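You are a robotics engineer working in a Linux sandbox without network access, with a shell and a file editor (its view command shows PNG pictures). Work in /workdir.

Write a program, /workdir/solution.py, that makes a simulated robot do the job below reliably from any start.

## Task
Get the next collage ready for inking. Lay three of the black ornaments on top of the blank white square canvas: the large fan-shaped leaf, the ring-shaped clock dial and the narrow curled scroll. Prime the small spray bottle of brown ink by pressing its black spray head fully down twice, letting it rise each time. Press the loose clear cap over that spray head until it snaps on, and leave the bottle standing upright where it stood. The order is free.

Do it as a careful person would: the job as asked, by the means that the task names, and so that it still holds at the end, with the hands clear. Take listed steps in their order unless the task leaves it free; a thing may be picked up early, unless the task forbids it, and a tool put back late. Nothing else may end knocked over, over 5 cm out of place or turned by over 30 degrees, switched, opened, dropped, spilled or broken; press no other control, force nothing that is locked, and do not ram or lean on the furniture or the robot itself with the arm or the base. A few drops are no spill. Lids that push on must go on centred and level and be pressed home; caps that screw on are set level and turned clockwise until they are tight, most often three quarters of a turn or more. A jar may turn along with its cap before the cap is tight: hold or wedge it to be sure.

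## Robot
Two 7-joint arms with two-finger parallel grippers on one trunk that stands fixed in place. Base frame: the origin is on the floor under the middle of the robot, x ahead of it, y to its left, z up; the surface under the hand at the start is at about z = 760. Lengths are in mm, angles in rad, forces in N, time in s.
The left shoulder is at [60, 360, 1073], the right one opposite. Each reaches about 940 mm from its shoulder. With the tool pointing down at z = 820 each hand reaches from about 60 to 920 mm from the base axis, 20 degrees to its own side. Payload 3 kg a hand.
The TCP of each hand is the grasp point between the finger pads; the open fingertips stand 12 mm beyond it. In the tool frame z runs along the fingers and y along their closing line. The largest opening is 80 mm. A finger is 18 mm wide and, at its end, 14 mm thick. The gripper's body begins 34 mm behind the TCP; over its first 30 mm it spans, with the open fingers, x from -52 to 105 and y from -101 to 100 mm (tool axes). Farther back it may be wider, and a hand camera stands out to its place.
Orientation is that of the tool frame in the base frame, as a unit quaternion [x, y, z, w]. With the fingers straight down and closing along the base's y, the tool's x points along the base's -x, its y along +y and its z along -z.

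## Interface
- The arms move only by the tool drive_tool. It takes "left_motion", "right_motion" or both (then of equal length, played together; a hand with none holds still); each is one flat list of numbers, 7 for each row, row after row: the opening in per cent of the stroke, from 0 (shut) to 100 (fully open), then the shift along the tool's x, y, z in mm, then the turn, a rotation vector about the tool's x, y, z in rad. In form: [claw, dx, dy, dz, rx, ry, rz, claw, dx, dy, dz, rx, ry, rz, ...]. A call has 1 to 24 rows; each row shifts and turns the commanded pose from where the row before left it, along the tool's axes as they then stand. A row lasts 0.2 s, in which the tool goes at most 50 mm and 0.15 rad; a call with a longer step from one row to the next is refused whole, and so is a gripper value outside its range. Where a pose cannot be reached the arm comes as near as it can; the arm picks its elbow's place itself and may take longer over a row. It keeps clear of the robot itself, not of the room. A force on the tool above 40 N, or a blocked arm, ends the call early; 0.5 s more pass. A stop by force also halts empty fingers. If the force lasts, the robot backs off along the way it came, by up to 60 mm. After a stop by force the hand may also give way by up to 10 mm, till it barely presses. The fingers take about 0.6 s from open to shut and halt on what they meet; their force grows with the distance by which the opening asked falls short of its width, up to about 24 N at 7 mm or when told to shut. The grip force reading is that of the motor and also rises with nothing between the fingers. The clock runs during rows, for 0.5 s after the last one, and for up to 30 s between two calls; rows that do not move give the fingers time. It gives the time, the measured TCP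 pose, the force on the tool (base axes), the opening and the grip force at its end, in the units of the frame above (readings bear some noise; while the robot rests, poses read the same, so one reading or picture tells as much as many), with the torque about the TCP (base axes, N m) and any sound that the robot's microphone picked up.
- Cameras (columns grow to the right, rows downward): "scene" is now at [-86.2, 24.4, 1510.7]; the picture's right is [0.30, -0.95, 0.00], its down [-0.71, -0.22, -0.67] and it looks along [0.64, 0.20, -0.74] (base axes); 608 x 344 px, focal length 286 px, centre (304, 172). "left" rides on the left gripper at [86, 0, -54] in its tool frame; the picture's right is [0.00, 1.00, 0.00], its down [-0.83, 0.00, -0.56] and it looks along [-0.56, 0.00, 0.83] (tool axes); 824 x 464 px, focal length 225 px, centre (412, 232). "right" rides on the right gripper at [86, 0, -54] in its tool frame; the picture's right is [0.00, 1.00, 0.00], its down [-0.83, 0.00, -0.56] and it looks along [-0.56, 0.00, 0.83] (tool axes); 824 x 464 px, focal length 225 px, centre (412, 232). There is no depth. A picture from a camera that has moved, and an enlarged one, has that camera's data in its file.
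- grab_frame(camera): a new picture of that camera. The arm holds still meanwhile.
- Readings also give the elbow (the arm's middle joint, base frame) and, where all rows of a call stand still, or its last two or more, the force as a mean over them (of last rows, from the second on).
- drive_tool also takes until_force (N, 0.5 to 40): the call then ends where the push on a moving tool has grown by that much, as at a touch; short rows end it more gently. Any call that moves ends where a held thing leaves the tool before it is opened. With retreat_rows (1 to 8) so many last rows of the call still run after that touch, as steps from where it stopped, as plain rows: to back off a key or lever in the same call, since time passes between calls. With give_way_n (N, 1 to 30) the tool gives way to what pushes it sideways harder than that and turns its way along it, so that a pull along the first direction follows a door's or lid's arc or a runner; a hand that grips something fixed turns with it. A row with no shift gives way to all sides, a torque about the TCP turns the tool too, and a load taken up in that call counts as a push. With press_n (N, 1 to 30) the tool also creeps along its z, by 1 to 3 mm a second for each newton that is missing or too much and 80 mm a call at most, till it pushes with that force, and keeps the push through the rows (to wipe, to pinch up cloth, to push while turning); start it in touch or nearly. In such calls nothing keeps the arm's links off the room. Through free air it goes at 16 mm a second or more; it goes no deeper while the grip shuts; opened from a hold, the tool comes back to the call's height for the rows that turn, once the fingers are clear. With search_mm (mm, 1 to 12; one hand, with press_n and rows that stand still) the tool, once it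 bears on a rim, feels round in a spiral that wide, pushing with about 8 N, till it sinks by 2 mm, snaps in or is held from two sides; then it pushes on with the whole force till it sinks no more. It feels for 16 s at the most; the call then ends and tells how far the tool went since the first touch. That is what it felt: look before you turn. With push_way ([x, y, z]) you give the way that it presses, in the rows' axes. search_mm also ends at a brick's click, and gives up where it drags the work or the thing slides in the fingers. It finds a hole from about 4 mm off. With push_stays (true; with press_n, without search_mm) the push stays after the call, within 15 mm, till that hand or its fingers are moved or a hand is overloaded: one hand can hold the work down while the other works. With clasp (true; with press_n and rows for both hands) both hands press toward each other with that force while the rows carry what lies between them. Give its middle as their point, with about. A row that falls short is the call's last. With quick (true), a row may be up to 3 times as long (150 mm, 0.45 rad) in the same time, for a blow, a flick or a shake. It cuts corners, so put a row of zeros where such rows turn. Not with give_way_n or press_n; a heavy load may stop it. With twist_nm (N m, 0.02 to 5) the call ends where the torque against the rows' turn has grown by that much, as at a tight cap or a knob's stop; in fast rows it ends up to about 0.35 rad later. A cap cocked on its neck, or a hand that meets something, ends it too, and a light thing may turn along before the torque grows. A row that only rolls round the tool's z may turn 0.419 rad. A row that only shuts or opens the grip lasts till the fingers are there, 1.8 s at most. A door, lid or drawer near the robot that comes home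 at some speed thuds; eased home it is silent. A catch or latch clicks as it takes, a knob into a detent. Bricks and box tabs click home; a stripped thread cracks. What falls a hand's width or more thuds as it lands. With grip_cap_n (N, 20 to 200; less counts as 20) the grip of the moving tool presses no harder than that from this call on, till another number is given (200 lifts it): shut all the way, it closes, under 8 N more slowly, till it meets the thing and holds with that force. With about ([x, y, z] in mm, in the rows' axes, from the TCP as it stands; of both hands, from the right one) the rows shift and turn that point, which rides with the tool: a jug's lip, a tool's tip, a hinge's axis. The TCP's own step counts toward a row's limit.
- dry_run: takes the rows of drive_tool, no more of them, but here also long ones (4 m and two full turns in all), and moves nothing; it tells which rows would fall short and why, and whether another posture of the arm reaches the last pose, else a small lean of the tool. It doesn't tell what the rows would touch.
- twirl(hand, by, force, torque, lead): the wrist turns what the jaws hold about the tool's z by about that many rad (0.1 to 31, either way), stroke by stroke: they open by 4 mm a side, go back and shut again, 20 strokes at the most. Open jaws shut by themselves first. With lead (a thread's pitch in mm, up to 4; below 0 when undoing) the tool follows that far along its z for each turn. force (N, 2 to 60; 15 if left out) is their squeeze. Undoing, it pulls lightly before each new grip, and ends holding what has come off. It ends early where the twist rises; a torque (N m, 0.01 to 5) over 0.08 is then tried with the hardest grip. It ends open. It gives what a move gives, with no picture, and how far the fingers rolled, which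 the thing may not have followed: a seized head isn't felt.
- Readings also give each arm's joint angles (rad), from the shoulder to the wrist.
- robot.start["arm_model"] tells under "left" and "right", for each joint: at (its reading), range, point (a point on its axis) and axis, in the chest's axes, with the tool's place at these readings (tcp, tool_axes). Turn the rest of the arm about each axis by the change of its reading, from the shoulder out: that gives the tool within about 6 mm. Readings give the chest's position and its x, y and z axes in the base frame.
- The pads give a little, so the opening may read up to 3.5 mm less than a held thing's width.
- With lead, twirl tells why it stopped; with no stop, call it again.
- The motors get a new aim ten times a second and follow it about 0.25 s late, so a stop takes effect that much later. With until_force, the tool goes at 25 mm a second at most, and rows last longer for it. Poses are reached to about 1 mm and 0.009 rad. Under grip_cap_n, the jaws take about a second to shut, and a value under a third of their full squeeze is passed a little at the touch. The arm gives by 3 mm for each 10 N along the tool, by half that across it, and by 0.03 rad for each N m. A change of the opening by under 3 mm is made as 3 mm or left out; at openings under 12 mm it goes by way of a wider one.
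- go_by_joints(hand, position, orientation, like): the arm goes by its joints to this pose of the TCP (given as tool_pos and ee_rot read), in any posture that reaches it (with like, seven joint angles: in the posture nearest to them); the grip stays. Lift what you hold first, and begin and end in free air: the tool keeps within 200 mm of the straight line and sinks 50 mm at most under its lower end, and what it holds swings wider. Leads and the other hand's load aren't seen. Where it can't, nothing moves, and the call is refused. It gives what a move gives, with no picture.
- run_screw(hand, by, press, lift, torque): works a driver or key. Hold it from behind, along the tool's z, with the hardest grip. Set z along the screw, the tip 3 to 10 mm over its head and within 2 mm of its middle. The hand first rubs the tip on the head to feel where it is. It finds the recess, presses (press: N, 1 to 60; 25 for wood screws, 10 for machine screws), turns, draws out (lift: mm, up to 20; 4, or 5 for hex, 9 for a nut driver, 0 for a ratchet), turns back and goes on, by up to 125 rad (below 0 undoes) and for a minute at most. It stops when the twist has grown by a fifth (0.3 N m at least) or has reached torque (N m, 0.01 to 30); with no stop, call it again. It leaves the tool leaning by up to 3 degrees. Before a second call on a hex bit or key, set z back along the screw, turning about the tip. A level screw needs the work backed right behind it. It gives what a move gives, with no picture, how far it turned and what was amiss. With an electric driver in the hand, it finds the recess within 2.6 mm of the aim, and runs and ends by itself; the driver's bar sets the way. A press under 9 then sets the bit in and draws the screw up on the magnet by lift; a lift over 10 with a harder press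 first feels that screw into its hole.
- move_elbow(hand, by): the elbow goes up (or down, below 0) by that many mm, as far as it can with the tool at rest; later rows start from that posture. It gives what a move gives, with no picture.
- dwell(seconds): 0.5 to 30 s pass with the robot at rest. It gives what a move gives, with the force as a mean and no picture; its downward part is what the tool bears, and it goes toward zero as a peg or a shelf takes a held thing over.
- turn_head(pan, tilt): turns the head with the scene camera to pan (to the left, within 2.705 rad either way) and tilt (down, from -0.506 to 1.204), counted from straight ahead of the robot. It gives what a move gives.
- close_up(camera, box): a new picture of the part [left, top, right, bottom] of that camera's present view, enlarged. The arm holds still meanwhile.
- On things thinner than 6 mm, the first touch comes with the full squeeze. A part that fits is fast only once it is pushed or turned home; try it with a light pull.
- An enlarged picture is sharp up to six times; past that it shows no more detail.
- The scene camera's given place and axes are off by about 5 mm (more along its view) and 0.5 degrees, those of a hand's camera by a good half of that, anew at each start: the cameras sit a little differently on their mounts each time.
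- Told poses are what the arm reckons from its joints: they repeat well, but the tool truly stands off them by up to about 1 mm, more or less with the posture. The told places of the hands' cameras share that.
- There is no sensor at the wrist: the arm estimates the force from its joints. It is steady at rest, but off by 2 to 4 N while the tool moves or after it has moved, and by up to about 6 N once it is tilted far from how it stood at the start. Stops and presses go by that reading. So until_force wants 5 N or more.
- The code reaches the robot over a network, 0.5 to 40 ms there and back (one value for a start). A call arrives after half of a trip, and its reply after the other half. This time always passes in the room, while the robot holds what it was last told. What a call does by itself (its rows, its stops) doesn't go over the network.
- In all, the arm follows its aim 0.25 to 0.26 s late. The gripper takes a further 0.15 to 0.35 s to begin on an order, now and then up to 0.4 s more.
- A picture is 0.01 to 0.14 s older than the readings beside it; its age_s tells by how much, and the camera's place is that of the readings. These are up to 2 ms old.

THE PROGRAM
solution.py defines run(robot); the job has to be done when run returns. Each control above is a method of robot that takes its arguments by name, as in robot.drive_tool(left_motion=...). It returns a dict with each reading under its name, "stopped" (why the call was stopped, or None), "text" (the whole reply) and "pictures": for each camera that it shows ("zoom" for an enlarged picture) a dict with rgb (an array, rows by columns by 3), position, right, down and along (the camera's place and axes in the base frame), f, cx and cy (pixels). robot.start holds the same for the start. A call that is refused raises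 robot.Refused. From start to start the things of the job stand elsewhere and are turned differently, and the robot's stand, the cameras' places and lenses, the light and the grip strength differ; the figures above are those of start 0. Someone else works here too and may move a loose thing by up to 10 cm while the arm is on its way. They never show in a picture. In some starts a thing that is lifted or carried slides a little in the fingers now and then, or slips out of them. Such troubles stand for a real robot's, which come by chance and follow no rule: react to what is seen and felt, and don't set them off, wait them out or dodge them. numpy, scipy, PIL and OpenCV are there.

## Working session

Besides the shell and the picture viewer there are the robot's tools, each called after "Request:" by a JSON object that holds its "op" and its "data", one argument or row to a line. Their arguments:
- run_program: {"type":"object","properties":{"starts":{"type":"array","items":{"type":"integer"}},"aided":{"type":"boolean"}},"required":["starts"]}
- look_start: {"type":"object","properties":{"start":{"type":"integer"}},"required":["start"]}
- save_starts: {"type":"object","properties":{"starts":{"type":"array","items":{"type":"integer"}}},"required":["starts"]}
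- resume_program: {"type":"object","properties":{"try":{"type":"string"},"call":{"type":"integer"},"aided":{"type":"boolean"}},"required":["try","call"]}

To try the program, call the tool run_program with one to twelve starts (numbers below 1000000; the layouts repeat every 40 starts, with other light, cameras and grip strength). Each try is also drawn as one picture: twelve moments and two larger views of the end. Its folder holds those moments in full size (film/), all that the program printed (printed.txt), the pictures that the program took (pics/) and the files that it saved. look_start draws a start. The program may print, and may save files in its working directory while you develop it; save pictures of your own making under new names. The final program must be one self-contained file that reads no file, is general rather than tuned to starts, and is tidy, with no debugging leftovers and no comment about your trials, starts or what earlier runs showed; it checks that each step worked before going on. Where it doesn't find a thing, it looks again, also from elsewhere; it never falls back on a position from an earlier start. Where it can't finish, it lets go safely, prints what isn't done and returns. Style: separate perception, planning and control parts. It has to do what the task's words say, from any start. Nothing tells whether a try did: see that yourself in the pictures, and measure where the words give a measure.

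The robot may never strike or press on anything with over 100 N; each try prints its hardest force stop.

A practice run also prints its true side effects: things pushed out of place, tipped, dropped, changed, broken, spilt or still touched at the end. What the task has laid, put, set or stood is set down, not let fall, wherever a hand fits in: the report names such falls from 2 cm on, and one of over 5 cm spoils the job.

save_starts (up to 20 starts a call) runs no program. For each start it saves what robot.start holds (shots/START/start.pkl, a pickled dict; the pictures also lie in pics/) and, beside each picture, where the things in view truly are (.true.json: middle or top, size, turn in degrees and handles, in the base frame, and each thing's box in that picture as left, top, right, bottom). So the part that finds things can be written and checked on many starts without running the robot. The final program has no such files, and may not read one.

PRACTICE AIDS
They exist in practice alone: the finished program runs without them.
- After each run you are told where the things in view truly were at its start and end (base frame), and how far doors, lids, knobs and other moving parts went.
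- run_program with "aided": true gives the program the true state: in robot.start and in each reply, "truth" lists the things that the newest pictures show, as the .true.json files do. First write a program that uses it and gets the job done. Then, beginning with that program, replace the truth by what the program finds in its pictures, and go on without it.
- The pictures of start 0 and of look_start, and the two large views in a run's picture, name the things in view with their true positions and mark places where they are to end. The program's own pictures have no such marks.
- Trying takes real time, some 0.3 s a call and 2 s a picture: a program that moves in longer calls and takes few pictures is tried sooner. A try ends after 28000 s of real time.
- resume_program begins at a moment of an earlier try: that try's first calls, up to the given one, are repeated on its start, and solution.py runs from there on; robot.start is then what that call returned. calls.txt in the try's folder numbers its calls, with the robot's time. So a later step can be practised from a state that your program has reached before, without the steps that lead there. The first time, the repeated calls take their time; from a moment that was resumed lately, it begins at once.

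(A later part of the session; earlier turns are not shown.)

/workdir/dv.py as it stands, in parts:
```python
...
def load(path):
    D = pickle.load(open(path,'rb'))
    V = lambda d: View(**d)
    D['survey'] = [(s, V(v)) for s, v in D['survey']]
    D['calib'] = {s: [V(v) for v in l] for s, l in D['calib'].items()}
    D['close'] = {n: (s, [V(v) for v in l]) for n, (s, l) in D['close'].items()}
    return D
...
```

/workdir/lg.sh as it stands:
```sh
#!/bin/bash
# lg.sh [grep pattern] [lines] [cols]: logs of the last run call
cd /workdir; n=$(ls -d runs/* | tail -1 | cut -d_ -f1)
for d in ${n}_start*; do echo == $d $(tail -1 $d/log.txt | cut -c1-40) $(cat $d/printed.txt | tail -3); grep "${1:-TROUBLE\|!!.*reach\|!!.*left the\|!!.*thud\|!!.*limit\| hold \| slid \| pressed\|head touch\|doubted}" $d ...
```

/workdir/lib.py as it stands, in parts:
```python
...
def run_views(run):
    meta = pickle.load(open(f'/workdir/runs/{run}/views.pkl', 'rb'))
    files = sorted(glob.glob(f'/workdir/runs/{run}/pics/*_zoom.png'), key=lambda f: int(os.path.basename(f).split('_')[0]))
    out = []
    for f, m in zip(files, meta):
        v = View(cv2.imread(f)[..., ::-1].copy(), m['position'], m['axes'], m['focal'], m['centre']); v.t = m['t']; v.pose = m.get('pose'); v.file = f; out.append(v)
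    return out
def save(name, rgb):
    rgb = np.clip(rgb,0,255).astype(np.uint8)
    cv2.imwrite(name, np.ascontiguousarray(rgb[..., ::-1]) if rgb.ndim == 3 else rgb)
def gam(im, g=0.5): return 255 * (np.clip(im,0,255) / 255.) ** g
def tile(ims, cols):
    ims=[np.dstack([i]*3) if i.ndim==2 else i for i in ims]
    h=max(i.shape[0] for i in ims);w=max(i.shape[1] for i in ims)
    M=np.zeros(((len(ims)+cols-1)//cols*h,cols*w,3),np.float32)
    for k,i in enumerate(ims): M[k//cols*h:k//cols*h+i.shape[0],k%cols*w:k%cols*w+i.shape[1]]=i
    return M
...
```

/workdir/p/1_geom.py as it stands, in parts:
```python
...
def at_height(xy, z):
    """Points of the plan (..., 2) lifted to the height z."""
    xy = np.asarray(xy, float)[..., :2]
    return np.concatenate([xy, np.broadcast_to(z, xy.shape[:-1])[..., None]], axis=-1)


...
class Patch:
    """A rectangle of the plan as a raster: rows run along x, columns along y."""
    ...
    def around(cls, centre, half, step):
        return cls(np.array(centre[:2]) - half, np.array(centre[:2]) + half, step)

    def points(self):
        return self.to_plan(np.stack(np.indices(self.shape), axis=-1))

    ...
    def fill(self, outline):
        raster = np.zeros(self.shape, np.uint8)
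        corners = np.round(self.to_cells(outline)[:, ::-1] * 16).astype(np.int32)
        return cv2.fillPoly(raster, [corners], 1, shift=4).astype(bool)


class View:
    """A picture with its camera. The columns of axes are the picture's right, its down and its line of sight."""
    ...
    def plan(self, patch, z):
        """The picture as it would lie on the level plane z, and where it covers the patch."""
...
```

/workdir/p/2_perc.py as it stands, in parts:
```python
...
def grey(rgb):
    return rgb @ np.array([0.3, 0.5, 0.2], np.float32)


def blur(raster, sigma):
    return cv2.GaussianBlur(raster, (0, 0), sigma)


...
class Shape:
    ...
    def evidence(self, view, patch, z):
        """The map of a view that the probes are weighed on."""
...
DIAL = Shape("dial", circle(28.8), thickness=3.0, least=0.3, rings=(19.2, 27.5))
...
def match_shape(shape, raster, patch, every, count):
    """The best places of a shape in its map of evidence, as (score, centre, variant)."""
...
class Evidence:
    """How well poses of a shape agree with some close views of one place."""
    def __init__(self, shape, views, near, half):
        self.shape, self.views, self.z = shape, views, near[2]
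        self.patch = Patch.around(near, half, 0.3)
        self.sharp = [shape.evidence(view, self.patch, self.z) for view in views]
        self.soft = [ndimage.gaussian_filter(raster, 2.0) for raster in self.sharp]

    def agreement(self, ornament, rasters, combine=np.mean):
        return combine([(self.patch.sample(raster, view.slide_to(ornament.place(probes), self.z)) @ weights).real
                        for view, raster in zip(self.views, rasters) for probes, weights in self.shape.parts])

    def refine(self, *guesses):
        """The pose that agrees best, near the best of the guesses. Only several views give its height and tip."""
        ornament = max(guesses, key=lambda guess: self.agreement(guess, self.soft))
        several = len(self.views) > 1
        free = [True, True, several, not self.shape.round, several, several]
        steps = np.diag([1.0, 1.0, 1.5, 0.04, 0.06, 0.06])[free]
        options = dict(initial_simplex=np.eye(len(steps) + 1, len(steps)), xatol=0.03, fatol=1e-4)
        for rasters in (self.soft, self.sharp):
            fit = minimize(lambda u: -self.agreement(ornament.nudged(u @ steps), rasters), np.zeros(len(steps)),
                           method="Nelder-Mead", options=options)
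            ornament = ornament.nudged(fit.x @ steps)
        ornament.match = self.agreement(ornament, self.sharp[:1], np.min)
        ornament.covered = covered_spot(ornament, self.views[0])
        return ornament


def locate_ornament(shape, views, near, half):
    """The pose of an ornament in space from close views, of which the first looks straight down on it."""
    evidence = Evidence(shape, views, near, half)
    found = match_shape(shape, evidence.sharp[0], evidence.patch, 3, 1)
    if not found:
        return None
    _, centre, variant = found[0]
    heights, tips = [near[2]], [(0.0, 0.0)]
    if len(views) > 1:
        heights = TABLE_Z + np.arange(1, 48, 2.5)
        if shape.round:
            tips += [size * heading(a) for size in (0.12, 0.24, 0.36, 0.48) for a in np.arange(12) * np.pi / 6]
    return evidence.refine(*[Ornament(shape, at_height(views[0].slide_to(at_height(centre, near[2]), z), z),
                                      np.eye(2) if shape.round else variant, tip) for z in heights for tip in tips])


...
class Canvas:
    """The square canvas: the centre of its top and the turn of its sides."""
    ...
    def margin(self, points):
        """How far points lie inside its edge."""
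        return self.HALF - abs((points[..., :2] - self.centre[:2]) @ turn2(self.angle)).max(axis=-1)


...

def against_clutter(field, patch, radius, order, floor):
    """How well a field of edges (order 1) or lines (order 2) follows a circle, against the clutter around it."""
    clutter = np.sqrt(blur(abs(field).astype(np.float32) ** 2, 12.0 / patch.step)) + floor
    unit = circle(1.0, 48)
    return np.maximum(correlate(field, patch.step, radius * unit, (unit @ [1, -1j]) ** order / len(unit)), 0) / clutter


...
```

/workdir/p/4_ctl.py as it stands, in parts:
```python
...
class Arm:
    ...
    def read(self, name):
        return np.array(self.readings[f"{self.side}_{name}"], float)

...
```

```bash
cd /workdir; ./lg.sh; echo; grep -n "dial\|glance\|search\|covered" runs/033_start11/log.txt | cut -c1-200 | head -50
```

```text
== runs/033_start10 384 end
166 pressed 7.80 21.50 True
257    !! left (611.70 88 774.20) stopped in row 2 (left hand): the held thing left the tool; the commanded pose is now the measur
== runs/033_start11 668 end Not done: laying the dial (the dial was not found)
170 pressed 7.60 21.60 True
538 TROUBLE lay the dial was not found
== runs/033_start13 704 end
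162 pressed 0.50 19.70 False
193 pressed 7.80 16.00 True
402 TROUBLE lay the scroll does not lie flat on the canvas
479    !! left (315.60 363.30 790.90) stopped in row 2 (left hand): the held thing left the tool; the commanded pose is now the me
552 TROUBLE lay the fingers do not close on the scroll
571 TROUBLE lay the fingers do not close on the scroll
652 TROUBLE lay the fingers do not close on the leaf
== runs/033_start14 456 end
149 pressed -0.75 16.20 False
174 pressed 1.20 14.20 False
197 pressed -0.31 16.00 False
213 pressed -0.70 16.20 False
234 pressed 7.90 18.90 True
== runs/033_start15 388 end
168 pressed 7.61 19.20 True
== runs/033_start17 381 end
167 pressed 7.19 16.50 True
253    !! left (613.20 0.10 778.20) stopped in row 1 (left hand): the held thing left the tool; the commanded pose is now the meas
344    !! left (466.40 120.50 830.50) stopped in row 9 (left hand): the held thing left the tool; the commanded pose is now the me
== runs/033_start18 392 end
172 pressed 7.50 13.20 True
261    !! left (571.10 51.10 773.80) stopped in row 2 (left hand): the held thing left the tool; the commanded pose is now the mea
== runs/033_start19 389 end
174 pressed 7.90 17.80 True

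3:66 search bottle ((1.34 (422 -169)) (0.64 (581 308)) (0.43 (648 -292)))
13:119 search cap ((2.17 (391 -269)) (0.97 (571 100)) (0.96 (500 -392)))
33:174 search leaf ((0.69 (681 29)) (0.36 (604 -541)) (0.36 (201 96)))
34:185 glance leaf ((681.83 27.78 763) 0.82)
36:190 search scroll ((0.62 (700 -56)) (0.41 (616 -537)) (0.39 (812 -105)))
37:199 glance scroll ((701.74 -56.81 763) 0.76)
39:203 search canvas ((0.84 (294 220)) (0.43 (755 -50)) (0.35 (782 296)))
41:218 search dial ((0.29 (782 44)) (0.22 (837 -338)) (0.18 (562 -154)))
42:241   covered 0.96
43:241 glance dial ((776.83 50.48 763) 0.11)
44:244 search dial ((0.19 (578 127)) (0.19 (559 -169)))
45:249 search dial ((0.19 (582 113)) (0.11 (598 283)))
46:254 search dial ((0.19 (700 123)) (0.18 (579 111)))
47:259 search dial ((0.18 (572 118)) (0.17 (686 116)))
48:274 search dial ((0.19 (586 118)) (0.15 (696 130)))
49:287 search dial ((0.11 (632 -7)) (0.11 (618 -72)))
50:302 search dial ((0.27 (781 53)) (0.17 (558 -160)))
51:321   covered 0.97
52:321 glance dial ((776.76 50.38 763) 0.18)
53:323 search dial ((0.45 (778 50)) (0.17 (562 -167)))
54:338 search dial ((0.19 (557 -158)) (0.12 (620 -286)))
55:349 search dial ((0.18 (578 130)) (0.17 (693 130)))
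56:362 search dial ((0.18 (558 -158)) (0.17 (844 -339)))
57:375 search dial ((0.18 (787 48)) (0.17 (692 130)))
58:387 search dial ((0.19 (561 -154)) (0.14 (686 -165)))
59:398 search dial ((0.18 (576 130)) (0.11 (615 268)))
60:412 search dial ((0.21 (834 -340)) (0.14 (904 -220)))
61:427 search dial ((0.13 (881 107)) (0.12 (791 106)))
62:439 search dial ((0.14 (854 -330)) (0.12 (619 -276)))
63:448 search dial ((0.14 (773 451)) (0.12 (561 287)))
64:457 search dial ((0.24 (844 -330)) (0.13 (768 -258)))
65:467   covered 0.59
66:467 glance dial ((825.01 -333.56 763) 0.23)
67:472   covered 0.59
68:472 ornament dial ((826.53 -333.47 776.49) (18.06 -8.44) 0.23) (true (780 51 775) -67 23)
69:484 search dial ((0.13 (612 309)) (0.10 (799 451)))
70:493 search dial ((0.13 (676 -385)) (0.12 (654 -348)))
71:501 search dial ((0.12 (576 298)) (0.10 (625 319)))
72:511 search dial ((0.24 (835 -330)) (0.12 (856 -248)))
73:520   covered 0.47
74:520 glance dial ((825.39 -333.89 763) 0.24)
75:525   covered 0.46
76:525 ornament dial ((825.97 -334.28 777.81) (2.98 -15.89) 0.22) (true (780 51 775) -67 23)
77:538 search dial ((0.07 (798 539)) (0.07 (947 455)))
78:538 TROUBLE lay the dial was not found
79:549 glance leaf ((680.62 27.09 761.52) 0.84)
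94:585 glance leaf ((322.53 180.45 779) 0.89)
97:602 glance scroll ((701.17 -57.02 762.18) 0.61)
112:652 glance scroll ((348.75 241.95 779) 0.84)
115:658 glance leaf ((323.04 180.62 775.90) 0.91)
```

```bash
cd /workdir; sed -n '/^2[0-9][0-9] /,$p' runs/033_start13/log.txt | grep -v "pinch\|covered" | cut -c1-170 | sed -n '25,140p'
```

```text
315 ornament leaf ((681.48 127.58 761.68) (0.01 0.17) 0.74) (true (682 122 764) -90 0)
315   lies -15.32 0.00 -372.24 27.23
315 pick leaf left (681.87 129.02 772.32) 5.06 -0.10 62.68 147.71
321 again (-0.12 -0.40 0) 0.77 0.74
325 touch (-0.17 0.18) 762.06 0.00
327 lifted 62.50 24.30
327 place (328.76 279.30 790.14) 3.32 26.96 242.42 830.00
335    [truth] acanthus leaf ornament (682 122 764) -> (321 279 814) 0
335    [truth] clock dial ornament (366 337 778) -> (313 362 778) 0
338 down (-0.06 0 2.06) 1.00 62.50
344    [truth] acanthus leaf ornament (321 279 814) -> (321 280 779) 0
344 canvas ((315.50 333.50 777) 50 0.72) (true (315 333 768) -130 0)
350 glance leaf ((327.37 279.98 779) 0.87)
354 ornament leaf ((327.41 279.92 777.08) (0.60 0.87) 0.89) (true (321 280 779) 171 0)
354   lies 0.08 0.02 7.89 7.42
359 glance scroll ((701.42 42 761.99) 0.66)
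363 ornament scroll ((701.23 42.12 761.89) (-0.22 0.99) 0.66) (true (700 42 763) -90 0)
363   lies -15.11 0.02 -432.13 209.86
363 pick scroll left (701.11 40 772.65) 5.93 0.05 24.39 73.87
371 again (-0.58 0.29 0) 0.68 0.66
375 touch (-0.31 -0.60) 761.97 -0.40
382 lifted 24.00 29.40
382 place (332.20 386.07 789.73) 5.59 5.37 343.20 830.00
386    [truth] scroll ornament (700 42 763) -> (333 388 812) 0
389 down (1.10 0.63 2.87) -0.10 24.00
395    [truth] scroll ornament (333 388 812) -> (333 388 781) 9
395 canvas ((315.50 333.50 777) 50 0.86) (true (315 333 768) -130 0)
397 glance scroll ((333.91 388.89 779) 0.57)
402 ornament scroll ((333.87 388.40 779.72) (-10.43 7.98) 0.59) (true (333 388 781) -108 9)
402   lies 2.72 0.23 10.21 8.34
402 TROUBLE lay the scroll does not lie flat on the canvas
406 glance scroll ((333.71 388.77 779.72) 0.55)
410 ornament scroll ((333.78 388.61 779.20) (-10.16 7.33) 0.60) (true (333 388 781) -108 9)
410   lies 2.20 0.22 9.84 8.89
410 pick scroll left (331.77 387.67 791.29) 5.61 0.17 24.39 28.87
415 again (0.30 -0.54 0) 0.67 0.60
419 touch (0.53 0.33) 777.25 0.00
426 lifted 23.50 29.30
426 place (330.27 383.77 790.65) 5.76 30.87 325.11 830.00
428    [truth] scroll ornament (333 388 781) -> (332 385 816) 12
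431 down (-0.27 -0.17 2.85) -0.30 23.50
436    [truth] scroll ornament (332 385 816) -> (331 385 781) 0
436 canvas ((315.50 333.50 777) 50 0.85) (true (315 333 768) -130 0)
439 glance scroll ((332.67 384.95 779) 0.54)
443 ornament scroll ((332.81 385.04 778.80) (-2.14 1.62) 0.56) (true (331 385 781) -99 0)
443   lies 1.80 0.05 9.05 8.25
446 glance dial ((316 364.26 777.25) 0.25)
450 ornament dial ((315.85 364.25 775.67) (-3.02 -3.24) 0.29) (true (315 364 778) -1 0)
453 search dial ((0.45 (316 364)) (0.10 (577 399)) (0.09 (334 291)))
458 glance dial ((317.44 362.04 763) 0.27)
462 ornament dial ((315.63 364.23 777.01) (0.87 -2.35) 0.57) (true (315 364 778) -1 0)
462   lies 0.01 0.04 22.60 -12.27
462 pick dial left (314.99 363.46 789.15) 4.01 -0.17 57.58 8.90
473 again (-0.43 -0.44 0) 0.51 0.57
477 touch (0.51 -0.06) 777.15 -0.80
479    !! left (315.60 363.30 790.90) stopped in row 2 (left hand): the held thing left the tool; the commanded pose is now the measured one ()
481 lifted 56.00 30.00
481 place (366.22 337.94 790.65) 1.57 33.28 268.46 830.00
495    [truth] clock dial ornament (315 364 778) -> (366 339 815) 1
495    [truth] scroll ornament (331 385 781) -> (369 313 818) 1
498 down (0.68 0.36 2.45) 0.20 56.00
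505    [truth] clock dial ornament (366 339 815) -> (367 340 778) 0
505    [truth] scroll ornament (369 313 818) -> (370 314 782) 2
505 canvas ((314.50 333.50 777) 50 0.79) (true (314 334 768) -129 0)
507 glance dial ((367.21 339.75 779) 0.59)
512 ornament dial ((367.26 339.95 777.46) (-0.27 -0.18) 0.59) (true (367 340 778) -136 0)
512   lies 0.46 0.01 7.35 5.67
515 glance leaf ((326.97 280.11 777.08) 0.81)
519 ornament leaf ((327.19 280.08 777.55) (-0.46 -0.52) 0.80) (true (321 280 779) 171 0)
519   lies 0.55 0.01 7.50 10.50
521 glance scroll ((354.10 352.53 778.80) 0.30)
524 search scroll ((0.46 (379 312)) (0.43 (206 308)) (0.36 (345 298)))
527 glance scroll ((372.63 314.87 763) 0.48)
531 ornament scroll ((371.18 313.79 780.44) (3.43 1.46) 0.58) (true (370 314 782) 125 2)
531   lies 3.44 0.06 -4.45 -15.02
531 pick scroll left (374.89 313.13 792.02) -1.48 -0.17 59.06 32.51
541 again (-0.18 -0.25 0) 0.55 0.58
545 touch (0.01 0.97) 780.15 0.40
552 TROUBLE lay the fingers do not close on the scroll
558    [truth] acanthus leaf ornament (321 280 779) -> (324 271 779) 0
558    [truth] scroll ornament (370 314 782) -> (371 301 782) 2
558 glance scroll ((371.94 301.57 780.44) 0.63)
562 ornament scroll ((372.23 301.17 779.38) (2.21 4.45) 0.64) (true (371 301 782) 146 2)
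562   lies 2.38 0.09 -5.98 -6.15
562 pick scroll left (375.28 300.21 790.67) -0.67 0.17 60.82 82.13
567 again (0.37 -0.08 0) 0.55 0.64
570 touch (0.52 -0.41) 781.35 0.40
571 TROUBLE lay the fingers do not close on the scroll
575 glance scroll ((371.99 300.97 779.38) 0.60)
579 ornament scroll ((372.34 301.38 780.76) (0.90 6.13) 0.60) (true (372 301 782) 147 2)
579   lies 3.76 0.11 -5.84 -6.06
579 pick scroll left (362.45 296.57 792.43) 3.87 0.05 25.09 22.77
586 again (0.06 -0.30 0) 0.61 0.60
591 touch (0.35 -0.57) 778.47 2.20
596 lifted 24.80 29.40
596 place (338.09 380.28 789.73) 5.76 12.41 328.64 830.00
604    [truth] scroll ornament (372 301 782) -> (329 387 816) 2
608 down (0.61 0.12 2.57) 0.10 24.80
614    [truth] scroll ornament (329 387 816) -> (329 388 779) 0
614 canvas ((314.50 334.50 777) 50 0.70) (true (314 334 768) -129 0)
617 glance scroll ((329.60 388.10 779) 0.84)
621 ornament scroll ((329.82 387.99 776.71) (1.12 0.87) 0.84) (true (329 388 779) -99 0)
621   lies -0.29 0.02 8.41 10.22
623 glance dial ((368.11 339.69 777.46) 0.82)
628 ornament dial ((367.97 339.56 777.23) (0.07 -0.11) 0.81) (true (367 339 778) -135 0)
628   lies 0.23 0.00 7.95 10.13
631 glance leaf ((329.53 269.29 777.55) 0.86)
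635 ornament leaf ((329.60 269.26 776.94) (0.21 -0.25) 0.86) (true (324 271 779) 153 0)
635   lies -0.06 0.01 -4.60 17.72
635 pick leaf left (331.22 266.46 787.58) -0.99 0.10 67.30 30.95
641 again (-0.32 -0.41 0) 0.80 0.86
644 touch (0.18 0.24) 778.06 -0.50
652 TROUBLE lay the fingers do not close on the leaf
656    [truth] acanthus leaf ornament (324 271 779) -> (322 263 779) 0
656 glance leaf ((328.26 261.53 776.94) 0.80)
660 ornament leaf ((328.38 261.81 777.66) (-1.28 -0.08) 0.81) (true (322 263 779) 158 0)
```

```bash
cd /workdir; cat lib.py; cat zt.py; ls runs/033_start11/pics | head -70 | tr '\n' ' '
```

```text
import glob, pickle, json, os, sys
import numpy as np, cv2
G = {}
src = ''.join(open(f).read() for f in sorted(glob.glob('/workdir/p/[1-5]_*.py')))
exec(compile(src, 'p', 'exec'), globals())
def log(*a): print(*a)
def true(*a): return ''
def pic(path):
    j = json.load(open(path.replace('.png', '.json')))
    return j, cv2.imread(path)[..., ::-1].copy()
def run_views(run):
    meta = pickle.load(open(f'/workdir/runs/{run}/views.pkl', 'rb'))
    files = sorted(glob.glob(f'/workdir/runs/{run}/pics/*_zoom.png'), key=lambda f: int(os.path.basename(f).split('_')[0]))
    out = []
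    for f, m in zip(files, meta):
        v = View(cv2.imread(f)[..., ::-1].copy(), m['position'], m['axes'], m['focal'], m['centre']); v.t = m['t']; v.pose = m.get('pose'); v.file = f; out.append(v)
    return out
def save(name, rgb):
    rgb = np.clip(rgb,0,255).astype(np.uint8)
    cv2.imwrite(name, np.ascontiguousarray(rgb[..., ::-1]) if rgb.ndim == 3 else rgb)
def gam(im, g=0.5): return 255 * (np.clip(im,0,255) / 255.) ** g
def tile(ims, cols):
    ims=[np.dstack([i]*3) if i.ndim==2 else i for i in ims]
    h=max(i.shape[0] for i in ims);w=max(i.shape[1] for i in ims)
    M=np.zeros(((len(ims)+cols-1)//cols*h,cols*w,3),np.float32)
    for k,i in enumerate(ims): M[k//cols*h:k//cols*h+i.shape[0],k%cols*w:k%cols*w+i.shape[1]]=i
    return M
np.set_printoptions(precision=2, suppress=True, legacy='1.25')
def mount_of(run, index):
    v = run_views(run)[index]
    j = json.load(open(v.file.replace('.png', '.json')))
    raw = View.from_picture(dict(j, rgb=v.rgb)) if 'right' in j else None
    return np.concatenate([raw.axes.T @ (v.position - raw.position), Rotation.from_matrix(raw.axes.T @ v.axes).as_rotvec()])
RUNS = sorted(glob.glob('/workdir/runs/00[78]_start*/data.pkl'))
def tag(p): return p.split('start')[1].split('/')[0]
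def loadc(p):
    D = pickle.load(open(p, 'rb')); C = pickle.load(open('/workdir/calib.pkl', 'rb')); t = tag(p)
    mk = lambda d, s: View(d['rgb'], d['position'], d['axes'], d['focal'], d['centre']).corrected(C[t, s])
    D['survey'] = [mk(v, s) for s, v in D['survey']]
    D['close'] = {n: [mk(v, s) for v in l] for n, (s, l) in D['close'].items()}
    return D
def show(cs, c): return ' '.join(f"{s:.2f}{'*%.0f' % np.linalg.norm(x[:2]-c[:2]) if np.linalg.norm(x[:2]-c[:2]) < 15 else '(%.0f,%.0f)' % tuple(x[:2])}" for s, x in cs[:4])
import sys,glob,os
from lib import *
run=sys.argv[1] if len(sys.argv)>1 and sys.argv[1]!='-' else os.path.basename(sorted(glob.glob('runs/*'))[-1])
cols=int(sys.argv[2]) if len(sys.argv)>2 else 3
w=int(sys.argv[3]) if len(sys.argv)>3 else 440
fs=sorted(glob.glob(f'runs/{run}/pics/*_zoom.png'),key=lambda f:int(os.path.basename(f).split('_')[0]))
n=len(pickle.load(open(f'runs/{run}/views.pkl','rb')))
save('v/a.png',tile([cv2.resize(gam(cv2.imread(f)[...,::-1],0.7),(w,w*464//824),interpolation=cv2.INTER_AREA) for f in fs[-n:]],cols))
000_left.json 000_left.png 000_right.json 000_right.png 000_scene.json 000_scene.png 004_zoom.json 004_zoom.png 006_zoom.json 006_zoom.png 009_zoom.json 009_zoom.png 011_zoom.json 011_zoom.png 015_zoom.json 015_zoom.png 017_zoom.json 017_zoom.png 020_zoom.json 020_zoom.png 025_zoom.json 025_zoom.png 028_zoom.json 028_zoom.png 030_zoom.json 030_zoom.png 033_zoom.json 033_zoom.png 037_zoom.json 037_zoom.png 039_zoom.json 039_zoom.png 042_zoom.json 042_zoom.png 045_zoom.json 045_zoom.png 047_zoom.json 047_zoom.png 051_zoom.json 051_zoom.png 105_zoom.json 105_zoom.png 108_zoom.json 108_zoom.png 110_zoom.json 110_zoom.png 114_zoom.json 114_zoom.png 121_zoom.json 121_zoom.png 126_zoom.json 126_zoom.png 163_zoom.json 163_zoom.png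 166_zoom.json 166_zoom.png 168_zoom.json 168_zoom.png 170_zoom.json 170_zoom.png 173_zoom.json 173_zoom.png 175_zoom.json 175_zoom.png 177_zoom.json 177_zoom.png 182_zoom.json 182_zoom.png 186_zoom.json 186_zoom.png 
```

```bash
cd /workdir; grep -v "pinch\|covered" runs/033_start13/log.txt | awk '$1>225 && $1<340' | cut -c1-170; grep -v "pinch\|covered" runs/033_start13/log.txt | awk '$1>=660' | cut -c1-170; grep "pinch" runs/033_start13/log.txt | awk '$1>544 && $1<655' | cut -c1-170
```

```text
236 glance scroll ((701.03 42.09 763) 0.77)
241 ornament scroll ((700.96 42.29 761.99) (0.27 1.56) 0.77) (true (700 42 763) -90 0)
241 search canvas ((0.84 (316 332)) (0.46 (782 398)) (0.44 (752 115)))
247 canvas ((315.50 333.50 777) 50 0.83) (true (315 333 768) -130 0)
247 search dial ((0.65 (593 176)) (0.22 (834 -232)) (0.20 (587 218)))
266 glance dial ((592.99 174.99 763) 0.70)
271 ornament dial ((592.90 174.98 761.50) (-0.32 0.18) 0.69) (true (592 175 763) -8 0)
271   lies -15.50 0.01 -268.18 38.30
271 pick dial left (592.89 174.98 772.30) 5.15 0.00 57.58 233.77
275 again (0.03 -0.04 0) 0.66 0.69
279 touch (0.11 0.32) 762.40 0.00
286 lifted 56.50 29.70
286 place (366.22 337.94 789.30) 5.24 29.01 316.42 830.00
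289    [truth] clock dial ornament (592 175 763) -> (367 338 812) 0
293 down (0.08 -0.54 2.60) -0.10 56.50
299    [truth] clock dial ornament (367 338 812) -> (366 337 778) 0
299 canvas ((315.50 333.50 777) 50 0.86) (true (315 333 768) -130 0)
302 glance dial ((366.65 337.17 779) 0.81)
307 ornament dial ((366.88 337.14 777.25) (-0.16 -0.36) 0.81) (true (366 337 778) 0 0)
307   lies 0.25 0.01 9.19 197.48
311 glance leaf ((681.31 127.07 761.46) 0.75)
315 ornament leaf ((681.48 127.58 761.68) (0.01 0.17) 0.74) (true (682 122 764) -90 0)
315   lies -15.32 0.00 -372.24 27.23
315 pick leaf left (681.87 129.02 772.32) 5.06 -0.10 62.68 147.71
321 again (-0.12 -0.40 0) 0.77 0.74
325 touch (-0.17 0.18) 762.06 0.00
327 lifted 62.50 24.30
327 place (328.76 279.30 790.14) 3.32 26.96 242.42 830.00
335    [truth] acanthus leaf ornament (682 122 764) -> (321 279 814) 0
335    [truth] clock dial ornament (366 337 778) -> (313 362 778) 0
338 down (-0.06 0 2.06) 1.00 62.50
660 ornament leaf ((328.38 261.81 777.66) (-1.28 -0.08) 0.81) (true (322 263 779) 158 0)
660   lies 0.66 0.02 -7.13 24.79
660 pick leaf left (329.57 260.90 788.32) -0.04 0.10 62.68 35.08
665 again (-0.30 0.10 0) 0.91 0.81
669 touch (0.43 0.10) 777.86 0.10
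675 lifted 62.50 29.10
675 place (327.76 280.30 790.14) 0.17 25.75 243.58 830.00
677    [truth] acanthus leaf ornament (322 263 779) -> (320 281 814) 0
680 down (0.24 -0.60 3.16) 1.50 62.50
686    [truth] acanthus leaf ornament (320 281 814) -> (320 280 779) 0
686 canvas ((313.50 334.50 777) 50 0.83) (true (314 334 768) -129 0)
689 glance leaf ((325.72 280.62 779) 0.90)
693 ornament leaf ((325.95 280.66 777) (-0.19 0.57) 0.91) (true (320 280 779) 170 0)
693   lies -0.00 0.01 7.64 10.60
695 glance scroll ((329.34 387.70 776.71) 0.84)
700 ornament scroll ((329.56 387.77 776.78) (5.23 -2.22) 0.84) (true (329 387 779) -99 0)
700   lies -0.22 0.10 8.26 10.54
704 end
546   pinch 60.66 61.00 0.20 781.60 0.60
547   pinch 57.46 57.00 0.10 781.40 0.40
548   pinch 54.26 54.00 0.30 781.30 0.80
550   pinch 51.06 51.00 0.10 781.30 0.80
551   pinch 47.86 49.20 17.60 781.30 0.80
592   pinch 26.69 27.20 0.10 779.20 1.30
593   pinch 23.49 25.00 18.00 779.10 2.10
594   pinch 20.29 25.00 17.90 779.10 2.20
595   pinch 17.09 24.80 28.90 779.20 1.30
645   pinch 68.90 69.00 0.00 778.90 -0.50
647   pinch 65.70 65.20 0.50 778.70 1.40
648   pinch 62.50 62.50 0.30 779.10 1.90
649   pinch 59.30 59.50 0.60 779.30 2.00
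650   pinch 56.10 55.80 0.30 779.30 2.90
```

```bash
cd /workdir; cat > t9.py <<'E'
from lib import *
V=run_views('033_start13')
sel=[v for v in V if 285<v.t<400]
print([(round(v.t),os.path.basename(v.file)) for v in sel])
save('v/a.png',tile([cv2.resize(gam(v.rgb,0.8),(330,186),interpolation=cv2.INTER_AREA) for v in sel],4))
E
python t9.py
```

```text
[(289, '226_zoom.png'), (299, '234_zoom.png'), (302, '236_zoom.png'), (304, '238_zoom.png'), (307, '240_zoom.png'), (311, '242_zoom.png'), (313, '245_zoom.png'), (315, '247_zoom.png'), (321, '250_zoom.png'), (335, '258_zoom.png'), (344, '265_zoom.png'), (350, '267_zoom.png'), (352, '270_zoom.png'), (354, '272_zoom.png'), (359, '274_zoom.png'), (361, '276_zoom.png'), (363, '278_zoom.png'), (371, '282_zoom.png'), (386, '291_zoom.png'), (395, '299_zoom.png'), (397, '301_zoom.png'), (399, '303_zoom.png')]
```

View /workdir/v/a.png

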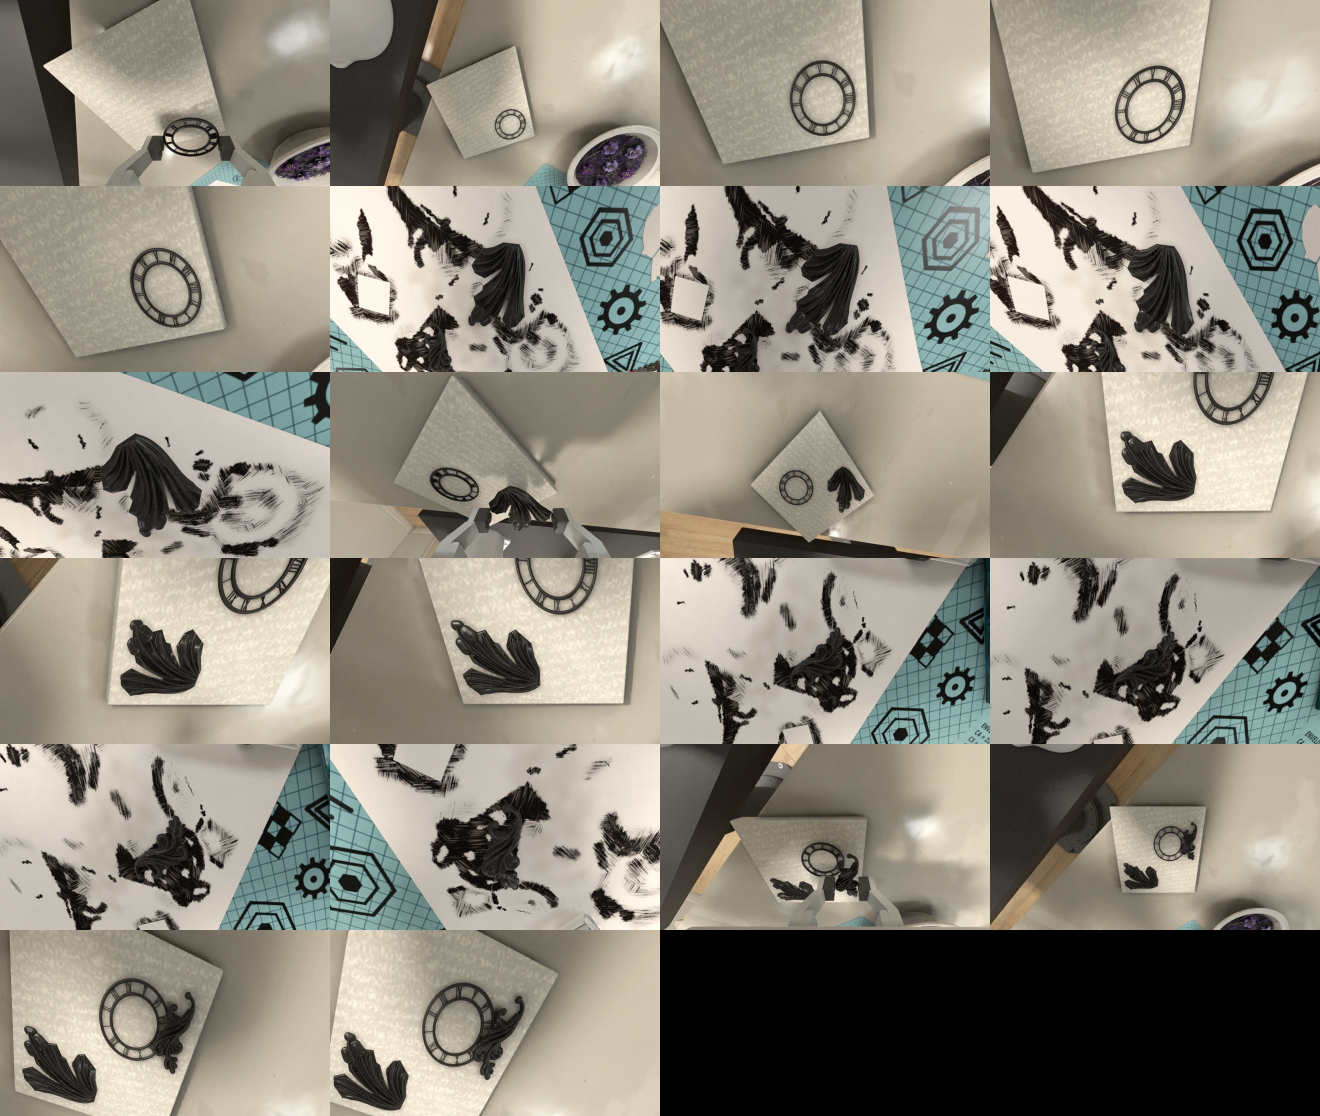

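```bash
cd /workdir; cat > t9.py <<'E'
from lib import *
import time
def log(*a): pass
import lib; lib.log=log
V=run_views('033_start11')
sel=[v for v in V if round(v.t) in (241,321,323,467,520)]
print([(round(v.t),os.path.basename(v.file)) for v in sel])
save('v/a.png',tile([cv2.resize(gam(v.rgb,0.8),(440,248),interpolation=cv2.INTER_AREA) for v in sel],3))
for v,p in zip(sel,[(782,44),(781,53),(778,50),(844,-330),(835,-330)]):
    near=np.array([*p,763.])
    e=Evidence(DIAL,[v],near,58.)
    f=match_shape(DIAL,e.sharp[0],e.patch,3,1)
    print(round(v.t),v.position,f[0][0],f[0][1],np.linalg.svd(f[0][2])[1], locate_ornament(DIAL,[v],near,58.).match)
E
python t9.py; ls -la dial_cases.pkl; sed -n 1,40p t8.py
```

```text
[(241, '186_zoom.png'), (321, '215_zoom.png'), (323, '217_zoom.png'), (467, '264_zoom.png'), (520, '286_zoom.png')]
241 [798.7   45.27 992.4 ] 0.5415607690811157 [777.1  50.8] [1.07 1.  ] 0.11688536623280224
321 [795.74  53.26 988.97] 0.5762860178947449 [777.   49.9] [1.07 1.  ] 0.17374111934721476
323 [ 825.54   80.86 1101.47] 0.5610442161560059 [776.7  49.6] [1.07 1.  ] 0.43211080381855627
467 [ 861.79 -331.4   991.15] 0.2188538908958435 [ 824.7 -334. ] [1. 1.] 0.23062463512900894
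520 [ 851.66 -332.47  991.26] 0.2337418645620346 [ 824.7 -334. ] [1. 1.] 0.24029647169343432
-rw-r--r-- 1 agent agent 37862128 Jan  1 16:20 dial_cases.pkl
import lib
from lib import *
cases = [(t, c, [View(**d) for d in l]) for t, c, l in pickle.load(open('dial_cases.pkl', 'rb'))]
base = lib.dark_lines
for share in (0.0, 0.3, 0.42):
    def dl(image, seen, step, width):
        floor = share * np.percentile(grey(image)[seen], 70)
        return base(np.maximum(image, floor), seen, step, width)
    lib.dark_lines = dl
    print('share', share)
    for t, c, views in cases:
        if t == '56': continue
        o = locate_ornament(DIAL, views, at_height(c, 763), 50)
        print('  ', t, o.centre - c, np.degrees(o.tip), round(o.match, 2))
```

View /workdir/v/a.png

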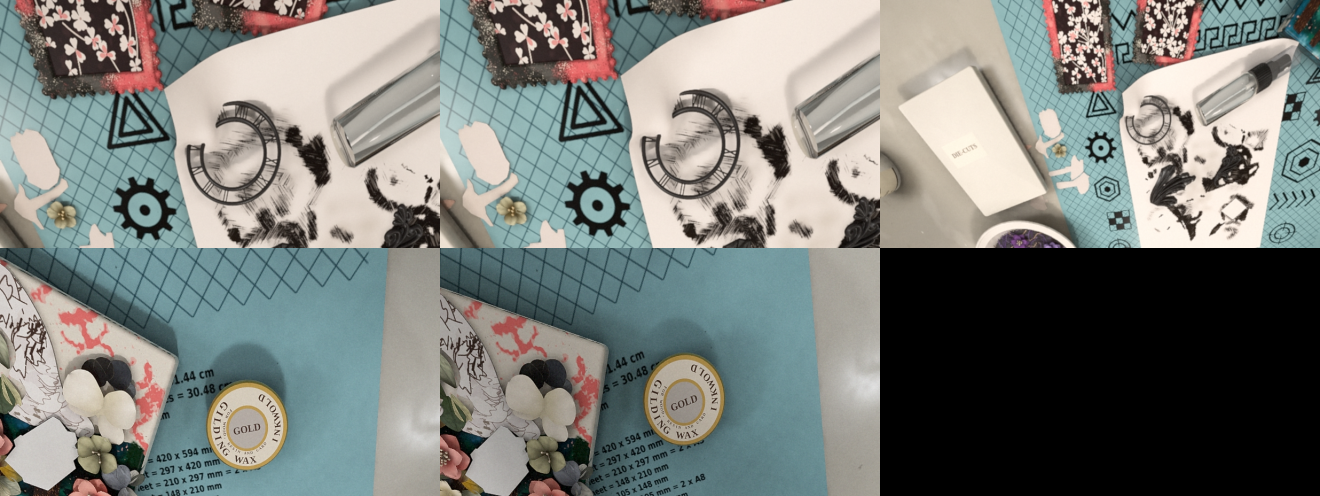

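```bash
cd /workdir; cp -r p p_bak4; python - <<'E'
import re
def sub(f,a,b):
    s=open(f).read(); assert s.count(a)==1,(f,a,s.count(a)); open(f,'w').write(s.replace(a,b))
P='p/2_perc.py'
sub(P,'''        self.soft = [ndimage.gaussian_filter(raster, 2.0) for raster in self.sharp]
''','''        self.soft = [ndimage.gaussian_filter(raster, 2.0) for raster in self.sharp]
        self.spatial = len(views) > 1 or shape.round        # whether the views tell height and tip
''')
sub(P,'''        """The pose that agrees best, near the best of the guesses. Only several views give its height and tip."""
        ornament = max(guesses, key=lambda guess: self.agreement(guess, self.soft))
        several = len(self.views) > 1
        free = [True, True, several, not self.shape.round, several, several]
''','''        """The pose that agrees best, near the best of the guesses."""
        ornament = max(guesses, key=lambda guess: self.agreement(guess, self.soft))
        free = [True, True, self.spatial, not self.shape.round, self.spatial, self.spatial]
''')
sub(P,'''    if len(views) > 1:
        heights''','''    if evidence.spatial:
        heights''')
sub(P,'''def against_clutter(''','''def is_blank(view, canvas, outline):
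    """Whether nothing dark shows on the canvas within an outline."""
    patch = Patch.around(canvas.centre, 110.0, 0.5)
    image, seen = view.plan(patch, Canvas.TOP)
    level, inside = blur(grey(image), 1.0), patch.fill(outline) & seen & (canvas.margin(patch.points()) > 2.0)
    log('  blank', inside.sum() / 4, np.sum(level[inside] < 0.45 * np.median(level[inside])) / 4, np.percentile(level[inside], [0.5, 5, 50]))  #DEV
    return inside.any() and np.mean(level[inside] < 0.45 * np.median(level[inside])) < 0.002


def against_clutter(''')
E
cat > t9.py <<'E'
import lib
from lib import *
import time
def log(*a): pass
lib.log=log
V=run_views('033_start11')
sel=[v for v in V if round(v.t) in (241,321,323,467,520)]
for v,p in zip(sel,[(782,44),(781,53),(778,50),(844,-330),(835,-330)]):
    near=np.array([*p,763.]); t=time.time()
    o=locate_ornament(DIAL,[v],near,58.)
    print(round(v.t),o.centre,np.degrees(o.tip),o.match,time.time()-t)
cases = [(t, c, [View(**d) for d in l]) for t, c, l in pickle.load(open('dial_cases.pkl', 'rb'))]
for t,c,views in cases:
    o = locate_ornament(DIAL, views[:1], at_height(c, 763), 58)
    o3 = locate_ornament(DIAL, views, o.centre, 50)
    ag=Evidence(DIAL,views[1:2],o3.centre,50.).refine(o3)
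    print(t, o.centre-c, round(o.match,2), '|', o3.centre-c, np.degrees(o3.tip), round(o3.match,2), '|', ag.centre-o3.centre, round(ag.match,2))
E
python t9.py
```

```text
241 [777.62  50.   774.65] [  5.08 -10.28] 0.6524381661496919 0.4788095951080322
321 [777.41  50.34 774.55] [  1.6 -11.9] 0.6520012735414531 0.4656224250793457
323 [778.5   50.98 774.71] [-6.32 -4.9 ] 0.6506366641446711 0.4790031909942627
467 [ 825.04 -333.96  764.16] [ 8.39 -0.11] 0.23947202551841762 0.47186779975891113
520 [ 825.5  -334.    764.41] [ 1.36 -1.31] 0.2513052672115454 0.4745779037475586
9 [ 0.3   0.07 -0.49] 0.52 | [ 0.1   0.07 -2.13] [-0.23 -1.29] 0.53 | [-0.27  0.27  0.88] 0.51
0 [ 0.02 -0.56 -0.18] 0.71 | [-0.21 -0.81 -1.37] [-0.18 -0.98] 0.7 | [ 0.11 -0.06 -0.46] 0.69
11 [-2.34 -1.06  0.16] 0.64 | [-1.36 -0.58 -1.61] [-3.12 21.6 ] 0.6 | [-0.01  0.4   0.76] 0.59
12 [-0.77 -0.81 -0.46] 0.69 | [ 0.35  0.19 -0.7 ] [-5.26 10.33] 0.66 | [-0.22  0.7   0.62] 0.66
2 [ 0.64 -0.13 -0.8 ] 0.59 | [ 0.57 -0.39 -2.43] [-0.67 -1.37] 0.59 | [-0.09  0.11  0.51] 0.6
44 [-1.44 -1.22 -1.59] 0.61 | [-1.55 -1.09 -1.79] [-0.54 -0.85] 0.58 | [-0.14  0.09  0.19] 0.57
5 [ 0.86 -0.16  1.73] 0.75 | [ 0.19 -0.26  0.35] [-0.1  -0.98] 0.74 | [-0.02  0.14  0.48] 0.73
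56 [ 10.5  -11.41  -1.03] 0.23 | [10.77 -9.73  2.88] [15.06 -7.43] 0.24 | [-0.67  2.3   2.33] 0.18
7 [-2.16  0.81 -0.49] 0.52 | [-2.32  1.35 -1.72] [-1.28 -1.  ] 0.57 | [-0.31  0.13  0.51] 0.58
1 [1.12 0.47 2.81] 0.52 | [ 0.8   0.38 -0.72] [-0.54  1.81] 0.47 | [ 1.35 -0.51  3.71] 0.5
F [-7.48 -1.48 -5.29] 0.17 | [ 8.12 -1.11  6.16] [-27.01  -9.75] 0.06 | [-2.69 -1.87  5.39] 0.22
```

```bash
cd /workdir; for r in 033_start14 033_start13; do echo == $r; grep -v "pinch\|covered" runs/$r/log.txt | awk '$1>105 && $1<240' | grep -v "ornament\|glance\|search" | cut -c1-150; done
```

```text
== 033_start14
115 disc (421.28 -69.81 836) 13.19 0.92 (true (420 -70 797) -90 0)
117 still bottle ((1.77 (0.90 -0.30)))
121 disc (391.41 -169.92 790) 11.17 0.82 (true (390 -170 775) -90 0)
126 still cap ((1.22 (-0.90 -1.80)) (0.56 (18.70 63.30)) (0.55 (102 32.50)))
134    [truth] brown ink mister clear overcap (390 -170 775) -> (421 -69 913) 1
134 still bottle ((2.79 (-0.20 0.60)))
140 level touch 0.10 1.50
141    [truth] brown ink mister clear overcap (421 -69 913) -> (421 -70 866) 1
141 seat (-0.66 -0.29) 0.89
141 mouth (-0.12 0 25.10) (0.11 -0.61 25.10) 0.82
145 hook 0.11 -0.97 (-0.28 0.28 -0.03) 3.00
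149 hooked -0.75 16.20
149 pressed -0.75 16.20 False
151 seat (0.22 0.03) 0.88
151 mouth (0.11 -0.61 25.10) (0.03 -0.66 25.10) 0.86
157 hook -0.11 -0.95 (0.04 -0.46 -0) 0.30
162 hook -0.11 0.33 (-0.06 0.43 0.02) 2.50
168 hook -0.11 -0.83 (-0.91 -0.75 0.08) 0.70
172 hooked 1.16 6.90
172   level 1.19 10.10
174   level 0.98 11.80
174   level 1.20 14.20
174 pressed 1.20 14.20 False
176 seat (0.13 0.27) 0.89
176 mouth (0.03 -0.66 25.10) (-0.29 -0.85 25.10) 0.85
182 hook 0.11 -0.31 (-0.79 0.03 -0.09) -0.10
188 hook 0.11 -0.53 (0.04 -0.60 0.02) -1.60
192 hook 0.11 -0.53 (-0.33 -0.14 -0.03) 2.60
197 hooked -0.31 16.00
197 pressed -0.31 16.00 False
199 seat (0.39 1.09) 0.88
199 mouth (-0.29 -0.85 25.10) (-0.32 -0.65 25.10) 0.86
204 hook -0.11 -1.67 (-0.51 -0.58 0.03) -0.40
208 hook -0.11 -1.40 (-0.24 -0.14 0.04) 1.60
213 hooked -0.70 16.20
213 pressed -0.70 16.20 False
215 seat (-0.08 -0.50) 0.89
215 mouth (-0.32 -0.65 25.10) (0.25 -0.77 25.10) 0.83
218 hook 0.11 -0.97 (-0.12 -0.35 -0.01) 1.10
223 hook 0.11 -0.97 (-0.46 0.20 -0.05) 1.20
226 hooked 1.44 4.80
228   level 3.11 5.30
229   level 4.08 5.20
230   level 5.40 4.70
234    !! right (421.40 -67.70 865.20) None (heard: snap)
234 pressed 7.90 18.90 True
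239    [truth] brown ink mister clear overcap (420 -69 867) -> (418 -71 856) 0
239 still bottle ((1.96 (-1.90 -1.90)))
== 033_start13
107 stroke ((-2.90 0) (-1.70 0) (0.10 1.40) (0.20 3.40) (0.30 5.50) (1.20 7.90) (1.70 9.30) (1.90 10) (3 12.50) (3.50 14.50) (4.50 16.30) (5 17.50) (5
117 disc (418.73 -68.79 836) 13.15 0.92 (true (420 -70 797) -90 0)
119 still bottle ((2.78 (0.90 -0)))
123 disc (389 -168.97 790) 11.19 0.81 (true (390 -170 775) -90 0)
128 still cap ((1.08 (-0.40 -2)) (0.61 (27.60 7.10)) (0.61 (18.50 63.80)))
135    [truth] brown ink mister clear overcap (390 -170 775) -> (419 -70 914) 0
135 still bottle ((2.85 (1.10 0.10)) (0.02 (69.90 -21.50)))
141 level touch -0.10 0.90
142    [truth] brown ink mister clear overcap (419 -70 914) -> (418 -69 866) 0
142 seat (0.10 -0.37) 0.88
142 mouth (-0.20 0 25) (-0.32 1.19 25) 0.76
146 hook 0.11 -0.93 (-0.53 -0.33 -0.05) 0.80
150 hook 0.11 -0.91 (-0.38 -0.49 -0.04) -0.30
154 hook 0.11 -0.80 (0.12 -0.57 0) 0.60
159 hooked 1.11 12.80
160   level 0.96 16.20
161   level 0.89 18.50
162   level 0.50 19.70
162 pressed 0.50 19.70 False
165 seat (0.02 -0.22) 0.89
165 mouth (-0.32 1.19 25) (-0.49 1.42 25) 0.82
171 hook -0.11 -1.00 (-0.68 0.33 0.07) 0.70
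176 hook -0.11 -1.01 (-0.94 0.21 0.10) 1.00
182 hook -0.11 -1.30 (0.42 0.46 -0.05) 0.70
186 hooked 1.49 5.60
187   level 2.39 7.90
188   level 4.17 5.30
189   level 4.70 6.20
193    !! right (419.80 -70.50 865.20) None (heard: snap)
193 pressed 7.80 16.00 True
197    [truth] brown ink mister clear overcap (420 -70 867) -> (419 -70 856) 0
197 still bottle ((2.14 (-0.30 -0.10)) (0.02 (72.50 -20.90)))
```

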